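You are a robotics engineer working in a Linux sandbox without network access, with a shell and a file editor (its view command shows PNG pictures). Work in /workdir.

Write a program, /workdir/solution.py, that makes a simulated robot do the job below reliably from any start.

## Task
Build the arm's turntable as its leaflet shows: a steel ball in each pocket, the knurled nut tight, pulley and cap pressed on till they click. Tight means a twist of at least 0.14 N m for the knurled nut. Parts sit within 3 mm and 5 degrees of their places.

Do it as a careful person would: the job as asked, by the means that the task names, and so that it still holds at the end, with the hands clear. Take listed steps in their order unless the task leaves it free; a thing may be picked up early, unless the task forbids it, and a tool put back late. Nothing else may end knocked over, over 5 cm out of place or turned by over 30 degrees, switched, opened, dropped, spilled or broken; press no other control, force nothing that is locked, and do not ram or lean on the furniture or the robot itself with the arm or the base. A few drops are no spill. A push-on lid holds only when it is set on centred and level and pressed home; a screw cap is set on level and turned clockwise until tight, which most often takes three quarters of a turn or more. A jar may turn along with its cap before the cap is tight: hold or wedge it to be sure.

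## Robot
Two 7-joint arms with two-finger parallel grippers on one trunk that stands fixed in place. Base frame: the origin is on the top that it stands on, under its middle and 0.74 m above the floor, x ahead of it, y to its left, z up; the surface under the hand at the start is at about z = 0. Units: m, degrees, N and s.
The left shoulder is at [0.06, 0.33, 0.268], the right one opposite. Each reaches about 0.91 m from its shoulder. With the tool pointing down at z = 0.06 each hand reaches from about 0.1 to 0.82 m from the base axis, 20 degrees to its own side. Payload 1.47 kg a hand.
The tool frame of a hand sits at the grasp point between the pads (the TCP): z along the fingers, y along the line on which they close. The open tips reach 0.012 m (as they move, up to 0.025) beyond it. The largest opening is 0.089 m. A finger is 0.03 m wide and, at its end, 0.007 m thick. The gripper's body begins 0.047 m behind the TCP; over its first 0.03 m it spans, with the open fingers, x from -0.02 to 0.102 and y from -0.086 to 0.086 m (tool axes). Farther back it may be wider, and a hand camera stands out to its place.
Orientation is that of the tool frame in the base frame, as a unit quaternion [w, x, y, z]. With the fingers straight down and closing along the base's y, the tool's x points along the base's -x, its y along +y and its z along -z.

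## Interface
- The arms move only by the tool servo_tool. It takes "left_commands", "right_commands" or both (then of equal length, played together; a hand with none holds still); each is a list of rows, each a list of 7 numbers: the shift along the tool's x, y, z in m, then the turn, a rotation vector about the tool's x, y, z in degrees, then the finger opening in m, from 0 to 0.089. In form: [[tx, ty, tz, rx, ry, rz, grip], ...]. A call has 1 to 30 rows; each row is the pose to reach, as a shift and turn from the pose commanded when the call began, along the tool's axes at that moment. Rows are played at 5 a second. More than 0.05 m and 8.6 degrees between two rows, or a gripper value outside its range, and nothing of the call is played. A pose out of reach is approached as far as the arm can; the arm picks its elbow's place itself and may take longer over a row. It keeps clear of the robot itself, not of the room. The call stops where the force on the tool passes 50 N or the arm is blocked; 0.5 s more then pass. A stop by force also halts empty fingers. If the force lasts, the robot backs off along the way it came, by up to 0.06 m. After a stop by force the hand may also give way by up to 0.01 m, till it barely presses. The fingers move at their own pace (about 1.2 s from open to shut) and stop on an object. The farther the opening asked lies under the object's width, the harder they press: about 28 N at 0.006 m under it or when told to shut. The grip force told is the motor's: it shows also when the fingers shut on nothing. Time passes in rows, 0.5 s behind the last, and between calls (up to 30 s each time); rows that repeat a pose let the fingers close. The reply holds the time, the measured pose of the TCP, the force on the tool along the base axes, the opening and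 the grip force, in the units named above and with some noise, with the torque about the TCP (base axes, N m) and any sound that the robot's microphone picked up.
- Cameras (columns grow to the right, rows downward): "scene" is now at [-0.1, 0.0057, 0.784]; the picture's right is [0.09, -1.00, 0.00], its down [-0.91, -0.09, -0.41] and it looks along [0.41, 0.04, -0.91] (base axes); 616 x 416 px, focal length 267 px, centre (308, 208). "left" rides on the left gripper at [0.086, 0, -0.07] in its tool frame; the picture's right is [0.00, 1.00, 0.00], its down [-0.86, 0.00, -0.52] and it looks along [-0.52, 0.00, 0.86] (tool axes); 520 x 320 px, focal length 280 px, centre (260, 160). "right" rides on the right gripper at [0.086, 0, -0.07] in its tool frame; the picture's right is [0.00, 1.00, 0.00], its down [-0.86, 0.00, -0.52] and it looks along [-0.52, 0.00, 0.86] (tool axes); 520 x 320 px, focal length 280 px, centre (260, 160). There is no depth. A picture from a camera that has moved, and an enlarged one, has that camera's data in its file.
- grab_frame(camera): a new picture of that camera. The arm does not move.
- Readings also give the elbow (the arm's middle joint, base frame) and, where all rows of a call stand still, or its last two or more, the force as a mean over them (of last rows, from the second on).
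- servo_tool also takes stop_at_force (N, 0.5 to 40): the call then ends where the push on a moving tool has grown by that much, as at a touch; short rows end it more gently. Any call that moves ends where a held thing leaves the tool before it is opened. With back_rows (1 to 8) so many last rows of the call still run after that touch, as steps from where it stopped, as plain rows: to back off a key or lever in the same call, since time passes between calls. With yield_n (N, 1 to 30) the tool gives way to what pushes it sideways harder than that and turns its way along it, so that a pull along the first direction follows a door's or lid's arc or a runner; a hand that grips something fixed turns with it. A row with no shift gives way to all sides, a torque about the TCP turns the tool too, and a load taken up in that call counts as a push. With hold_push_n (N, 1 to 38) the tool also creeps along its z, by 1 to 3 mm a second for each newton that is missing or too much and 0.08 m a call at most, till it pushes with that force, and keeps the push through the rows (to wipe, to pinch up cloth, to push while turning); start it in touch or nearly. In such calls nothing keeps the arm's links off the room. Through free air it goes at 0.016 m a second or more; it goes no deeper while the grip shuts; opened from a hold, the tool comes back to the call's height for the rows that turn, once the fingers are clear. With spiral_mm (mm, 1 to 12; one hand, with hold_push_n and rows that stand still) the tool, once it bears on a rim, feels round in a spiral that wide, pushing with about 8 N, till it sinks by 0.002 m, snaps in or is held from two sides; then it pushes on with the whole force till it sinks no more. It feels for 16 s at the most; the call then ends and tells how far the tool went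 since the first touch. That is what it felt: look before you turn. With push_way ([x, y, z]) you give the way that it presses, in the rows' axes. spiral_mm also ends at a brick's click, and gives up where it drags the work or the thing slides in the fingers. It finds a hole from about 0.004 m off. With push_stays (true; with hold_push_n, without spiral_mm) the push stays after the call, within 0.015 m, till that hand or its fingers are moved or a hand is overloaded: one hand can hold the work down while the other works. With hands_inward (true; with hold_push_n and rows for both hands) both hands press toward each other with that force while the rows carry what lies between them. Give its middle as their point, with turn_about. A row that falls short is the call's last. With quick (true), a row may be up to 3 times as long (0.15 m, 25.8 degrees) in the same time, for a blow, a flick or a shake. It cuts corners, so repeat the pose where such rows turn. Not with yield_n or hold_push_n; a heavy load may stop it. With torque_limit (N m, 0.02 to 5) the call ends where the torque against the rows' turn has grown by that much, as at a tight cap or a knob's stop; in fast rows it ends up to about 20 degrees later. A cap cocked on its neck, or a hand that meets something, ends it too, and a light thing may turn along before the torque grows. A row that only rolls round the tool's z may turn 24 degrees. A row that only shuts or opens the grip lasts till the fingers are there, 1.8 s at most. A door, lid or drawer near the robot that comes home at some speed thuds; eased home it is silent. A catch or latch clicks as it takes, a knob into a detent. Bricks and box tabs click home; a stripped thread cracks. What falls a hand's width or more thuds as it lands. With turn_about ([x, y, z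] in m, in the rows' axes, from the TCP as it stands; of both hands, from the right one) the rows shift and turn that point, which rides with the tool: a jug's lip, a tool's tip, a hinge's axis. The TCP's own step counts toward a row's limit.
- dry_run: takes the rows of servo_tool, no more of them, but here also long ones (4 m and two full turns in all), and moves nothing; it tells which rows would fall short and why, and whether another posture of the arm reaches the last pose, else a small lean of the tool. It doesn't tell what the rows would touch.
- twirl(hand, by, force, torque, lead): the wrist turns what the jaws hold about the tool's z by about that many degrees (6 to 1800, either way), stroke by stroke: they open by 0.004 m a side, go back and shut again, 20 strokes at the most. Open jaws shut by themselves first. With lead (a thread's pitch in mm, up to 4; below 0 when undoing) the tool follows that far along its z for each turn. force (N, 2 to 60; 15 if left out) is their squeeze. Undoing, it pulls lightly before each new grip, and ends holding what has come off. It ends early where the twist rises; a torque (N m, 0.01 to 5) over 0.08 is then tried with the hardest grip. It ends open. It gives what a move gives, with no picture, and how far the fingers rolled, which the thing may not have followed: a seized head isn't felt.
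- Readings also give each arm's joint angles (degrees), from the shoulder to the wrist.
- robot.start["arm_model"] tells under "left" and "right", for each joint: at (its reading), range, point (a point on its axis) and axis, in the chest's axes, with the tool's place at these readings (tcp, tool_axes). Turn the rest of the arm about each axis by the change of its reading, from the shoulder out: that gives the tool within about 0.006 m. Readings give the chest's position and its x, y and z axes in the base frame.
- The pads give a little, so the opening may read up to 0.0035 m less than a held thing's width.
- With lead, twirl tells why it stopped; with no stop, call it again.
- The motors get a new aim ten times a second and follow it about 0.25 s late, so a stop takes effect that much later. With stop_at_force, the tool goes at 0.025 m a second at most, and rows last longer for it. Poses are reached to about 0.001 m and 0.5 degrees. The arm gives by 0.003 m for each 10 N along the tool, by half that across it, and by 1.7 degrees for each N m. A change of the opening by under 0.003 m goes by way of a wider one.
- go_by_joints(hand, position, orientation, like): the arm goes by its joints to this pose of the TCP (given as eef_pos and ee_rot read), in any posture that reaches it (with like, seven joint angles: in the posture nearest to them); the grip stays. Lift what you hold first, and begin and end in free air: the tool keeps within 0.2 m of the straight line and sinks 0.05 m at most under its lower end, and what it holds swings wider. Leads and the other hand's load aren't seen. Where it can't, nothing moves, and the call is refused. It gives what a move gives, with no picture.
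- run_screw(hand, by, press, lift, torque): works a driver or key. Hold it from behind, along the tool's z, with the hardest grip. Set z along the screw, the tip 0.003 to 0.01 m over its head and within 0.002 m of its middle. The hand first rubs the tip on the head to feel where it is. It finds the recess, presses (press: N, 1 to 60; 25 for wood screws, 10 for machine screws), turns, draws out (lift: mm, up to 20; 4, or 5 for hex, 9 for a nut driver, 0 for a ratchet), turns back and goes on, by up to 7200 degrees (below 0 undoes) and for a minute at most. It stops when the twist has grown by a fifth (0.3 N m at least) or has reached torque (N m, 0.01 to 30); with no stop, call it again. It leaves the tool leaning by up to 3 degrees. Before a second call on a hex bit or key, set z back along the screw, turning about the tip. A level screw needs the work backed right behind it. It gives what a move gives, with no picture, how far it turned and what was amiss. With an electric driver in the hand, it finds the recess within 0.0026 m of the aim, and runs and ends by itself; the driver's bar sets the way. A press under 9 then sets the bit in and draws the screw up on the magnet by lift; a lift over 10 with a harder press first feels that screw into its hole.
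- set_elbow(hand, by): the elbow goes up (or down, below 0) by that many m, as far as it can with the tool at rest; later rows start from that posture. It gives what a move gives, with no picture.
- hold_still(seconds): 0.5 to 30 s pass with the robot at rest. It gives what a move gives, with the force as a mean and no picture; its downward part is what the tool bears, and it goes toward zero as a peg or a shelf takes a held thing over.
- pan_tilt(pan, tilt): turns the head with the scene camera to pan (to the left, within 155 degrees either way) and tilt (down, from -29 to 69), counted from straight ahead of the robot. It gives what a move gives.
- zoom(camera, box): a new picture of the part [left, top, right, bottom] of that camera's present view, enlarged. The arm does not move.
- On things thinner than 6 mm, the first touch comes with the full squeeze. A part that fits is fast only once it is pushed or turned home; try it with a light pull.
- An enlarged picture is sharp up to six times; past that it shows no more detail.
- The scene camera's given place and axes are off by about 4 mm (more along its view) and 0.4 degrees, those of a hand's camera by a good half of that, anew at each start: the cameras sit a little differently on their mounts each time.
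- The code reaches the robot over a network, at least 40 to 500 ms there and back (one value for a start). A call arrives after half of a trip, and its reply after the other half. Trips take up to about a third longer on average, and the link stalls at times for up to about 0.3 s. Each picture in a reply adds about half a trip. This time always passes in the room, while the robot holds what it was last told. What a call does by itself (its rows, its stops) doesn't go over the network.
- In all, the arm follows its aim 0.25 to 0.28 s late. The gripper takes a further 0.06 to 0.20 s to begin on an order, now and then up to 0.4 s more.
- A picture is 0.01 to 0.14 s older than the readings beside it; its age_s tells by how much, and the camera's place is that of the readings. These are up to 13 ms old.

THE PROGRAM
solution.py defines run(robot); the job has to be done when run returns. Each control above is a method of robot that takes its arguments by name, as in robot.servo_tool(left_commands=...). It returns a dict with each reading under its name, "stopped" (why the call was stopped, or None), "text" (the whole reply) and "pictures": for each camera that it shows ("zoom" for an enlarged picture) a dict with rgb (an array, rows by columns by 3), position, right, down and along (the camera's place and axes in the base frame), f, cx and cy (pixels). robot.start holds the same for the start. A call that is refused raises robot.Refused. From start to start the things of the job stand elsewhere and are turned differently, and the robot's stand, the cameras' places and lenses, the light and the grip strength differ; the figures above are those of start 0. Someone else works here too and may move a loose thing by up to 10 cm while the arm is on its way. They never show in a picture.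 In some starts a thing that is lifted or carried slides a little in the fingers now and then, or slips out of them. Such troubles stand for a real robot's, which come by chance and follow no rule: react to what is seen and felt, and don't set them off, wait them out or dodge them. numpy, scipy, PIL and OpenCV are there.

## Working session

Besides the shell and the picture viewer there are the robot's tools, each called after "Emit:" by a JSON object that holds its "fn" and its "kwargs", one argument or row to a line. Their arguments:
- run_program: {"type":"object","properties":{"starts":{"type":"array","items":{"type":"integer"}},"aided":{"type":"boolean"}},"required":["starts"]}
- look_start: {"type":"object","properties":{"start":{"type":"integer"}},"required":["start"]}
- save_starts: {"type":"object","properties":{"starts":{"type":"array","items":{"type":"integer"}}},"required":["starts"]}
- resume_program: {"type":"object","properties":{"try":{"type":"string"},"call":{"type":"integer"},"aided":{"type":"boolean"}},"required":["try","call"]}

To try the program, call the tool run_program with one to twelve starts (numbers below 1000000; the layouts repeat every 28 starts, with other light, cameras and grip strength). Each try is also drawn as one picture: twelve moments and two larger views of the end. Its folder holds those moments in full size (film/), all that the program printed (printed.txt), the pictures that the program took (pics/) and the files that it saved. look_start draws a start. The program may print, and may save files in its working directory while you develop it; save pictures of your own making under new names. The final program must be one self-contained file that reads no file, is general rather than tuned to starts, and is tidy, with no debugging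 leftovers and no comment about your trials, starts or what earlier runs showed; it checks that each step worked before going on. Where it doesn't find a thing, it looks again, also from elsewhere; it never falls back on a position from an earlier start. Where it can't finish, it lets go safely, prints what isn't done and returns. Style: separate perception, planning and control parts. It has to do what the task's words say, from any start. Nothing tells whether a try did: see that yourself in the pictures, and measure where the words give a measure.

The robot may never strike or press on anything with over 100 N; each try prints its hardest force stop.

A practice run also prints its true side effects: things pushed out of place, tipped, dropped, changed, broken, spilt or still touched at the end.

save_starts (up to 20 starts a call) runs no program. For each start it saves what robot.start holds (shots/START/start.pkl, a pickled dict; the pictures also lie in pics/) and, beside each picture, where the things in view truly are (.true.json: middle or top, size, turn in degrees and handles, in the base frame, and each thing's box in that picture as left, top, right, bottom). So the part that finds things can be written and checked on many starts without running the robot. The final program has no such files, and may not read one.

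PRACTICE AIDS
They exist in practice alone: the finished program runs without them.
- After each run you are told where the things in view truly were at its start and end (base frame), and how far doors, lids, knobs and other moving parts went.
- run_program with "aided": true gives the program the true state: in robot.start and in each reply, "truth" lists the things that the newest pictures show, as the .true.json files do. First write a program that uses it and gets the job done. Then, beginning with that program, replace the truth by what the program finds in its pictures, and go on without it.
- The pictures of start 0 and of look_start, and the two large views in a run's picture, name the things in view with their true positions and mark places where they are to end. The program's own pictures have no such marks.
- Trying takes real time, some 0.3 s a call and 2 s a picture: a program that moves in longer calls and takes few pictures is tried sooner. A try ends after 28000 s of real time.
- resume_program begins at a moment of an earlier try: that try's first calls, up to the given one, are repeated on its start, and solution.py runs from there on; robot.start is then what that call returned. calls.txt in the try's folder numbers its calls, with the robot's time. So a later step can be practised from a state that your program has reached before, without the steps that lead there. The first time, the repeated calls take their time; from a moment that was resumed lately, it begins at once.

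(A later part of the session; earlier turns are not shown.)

View /workdir/dev/v_more.png

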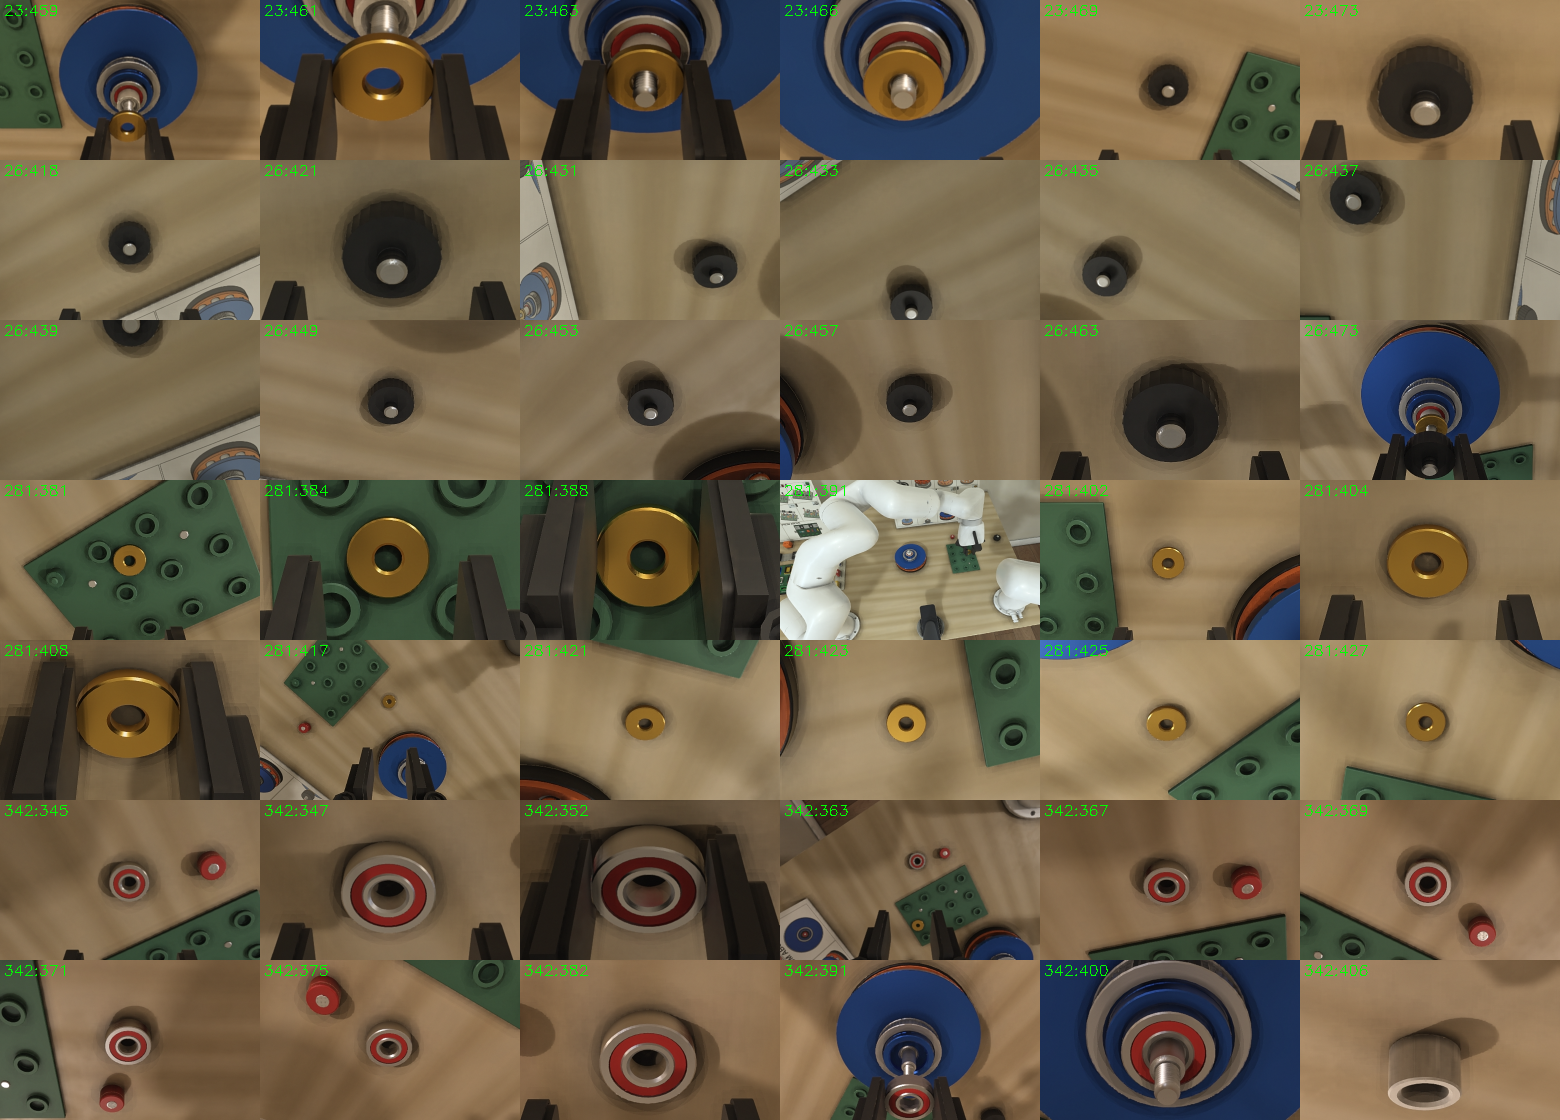

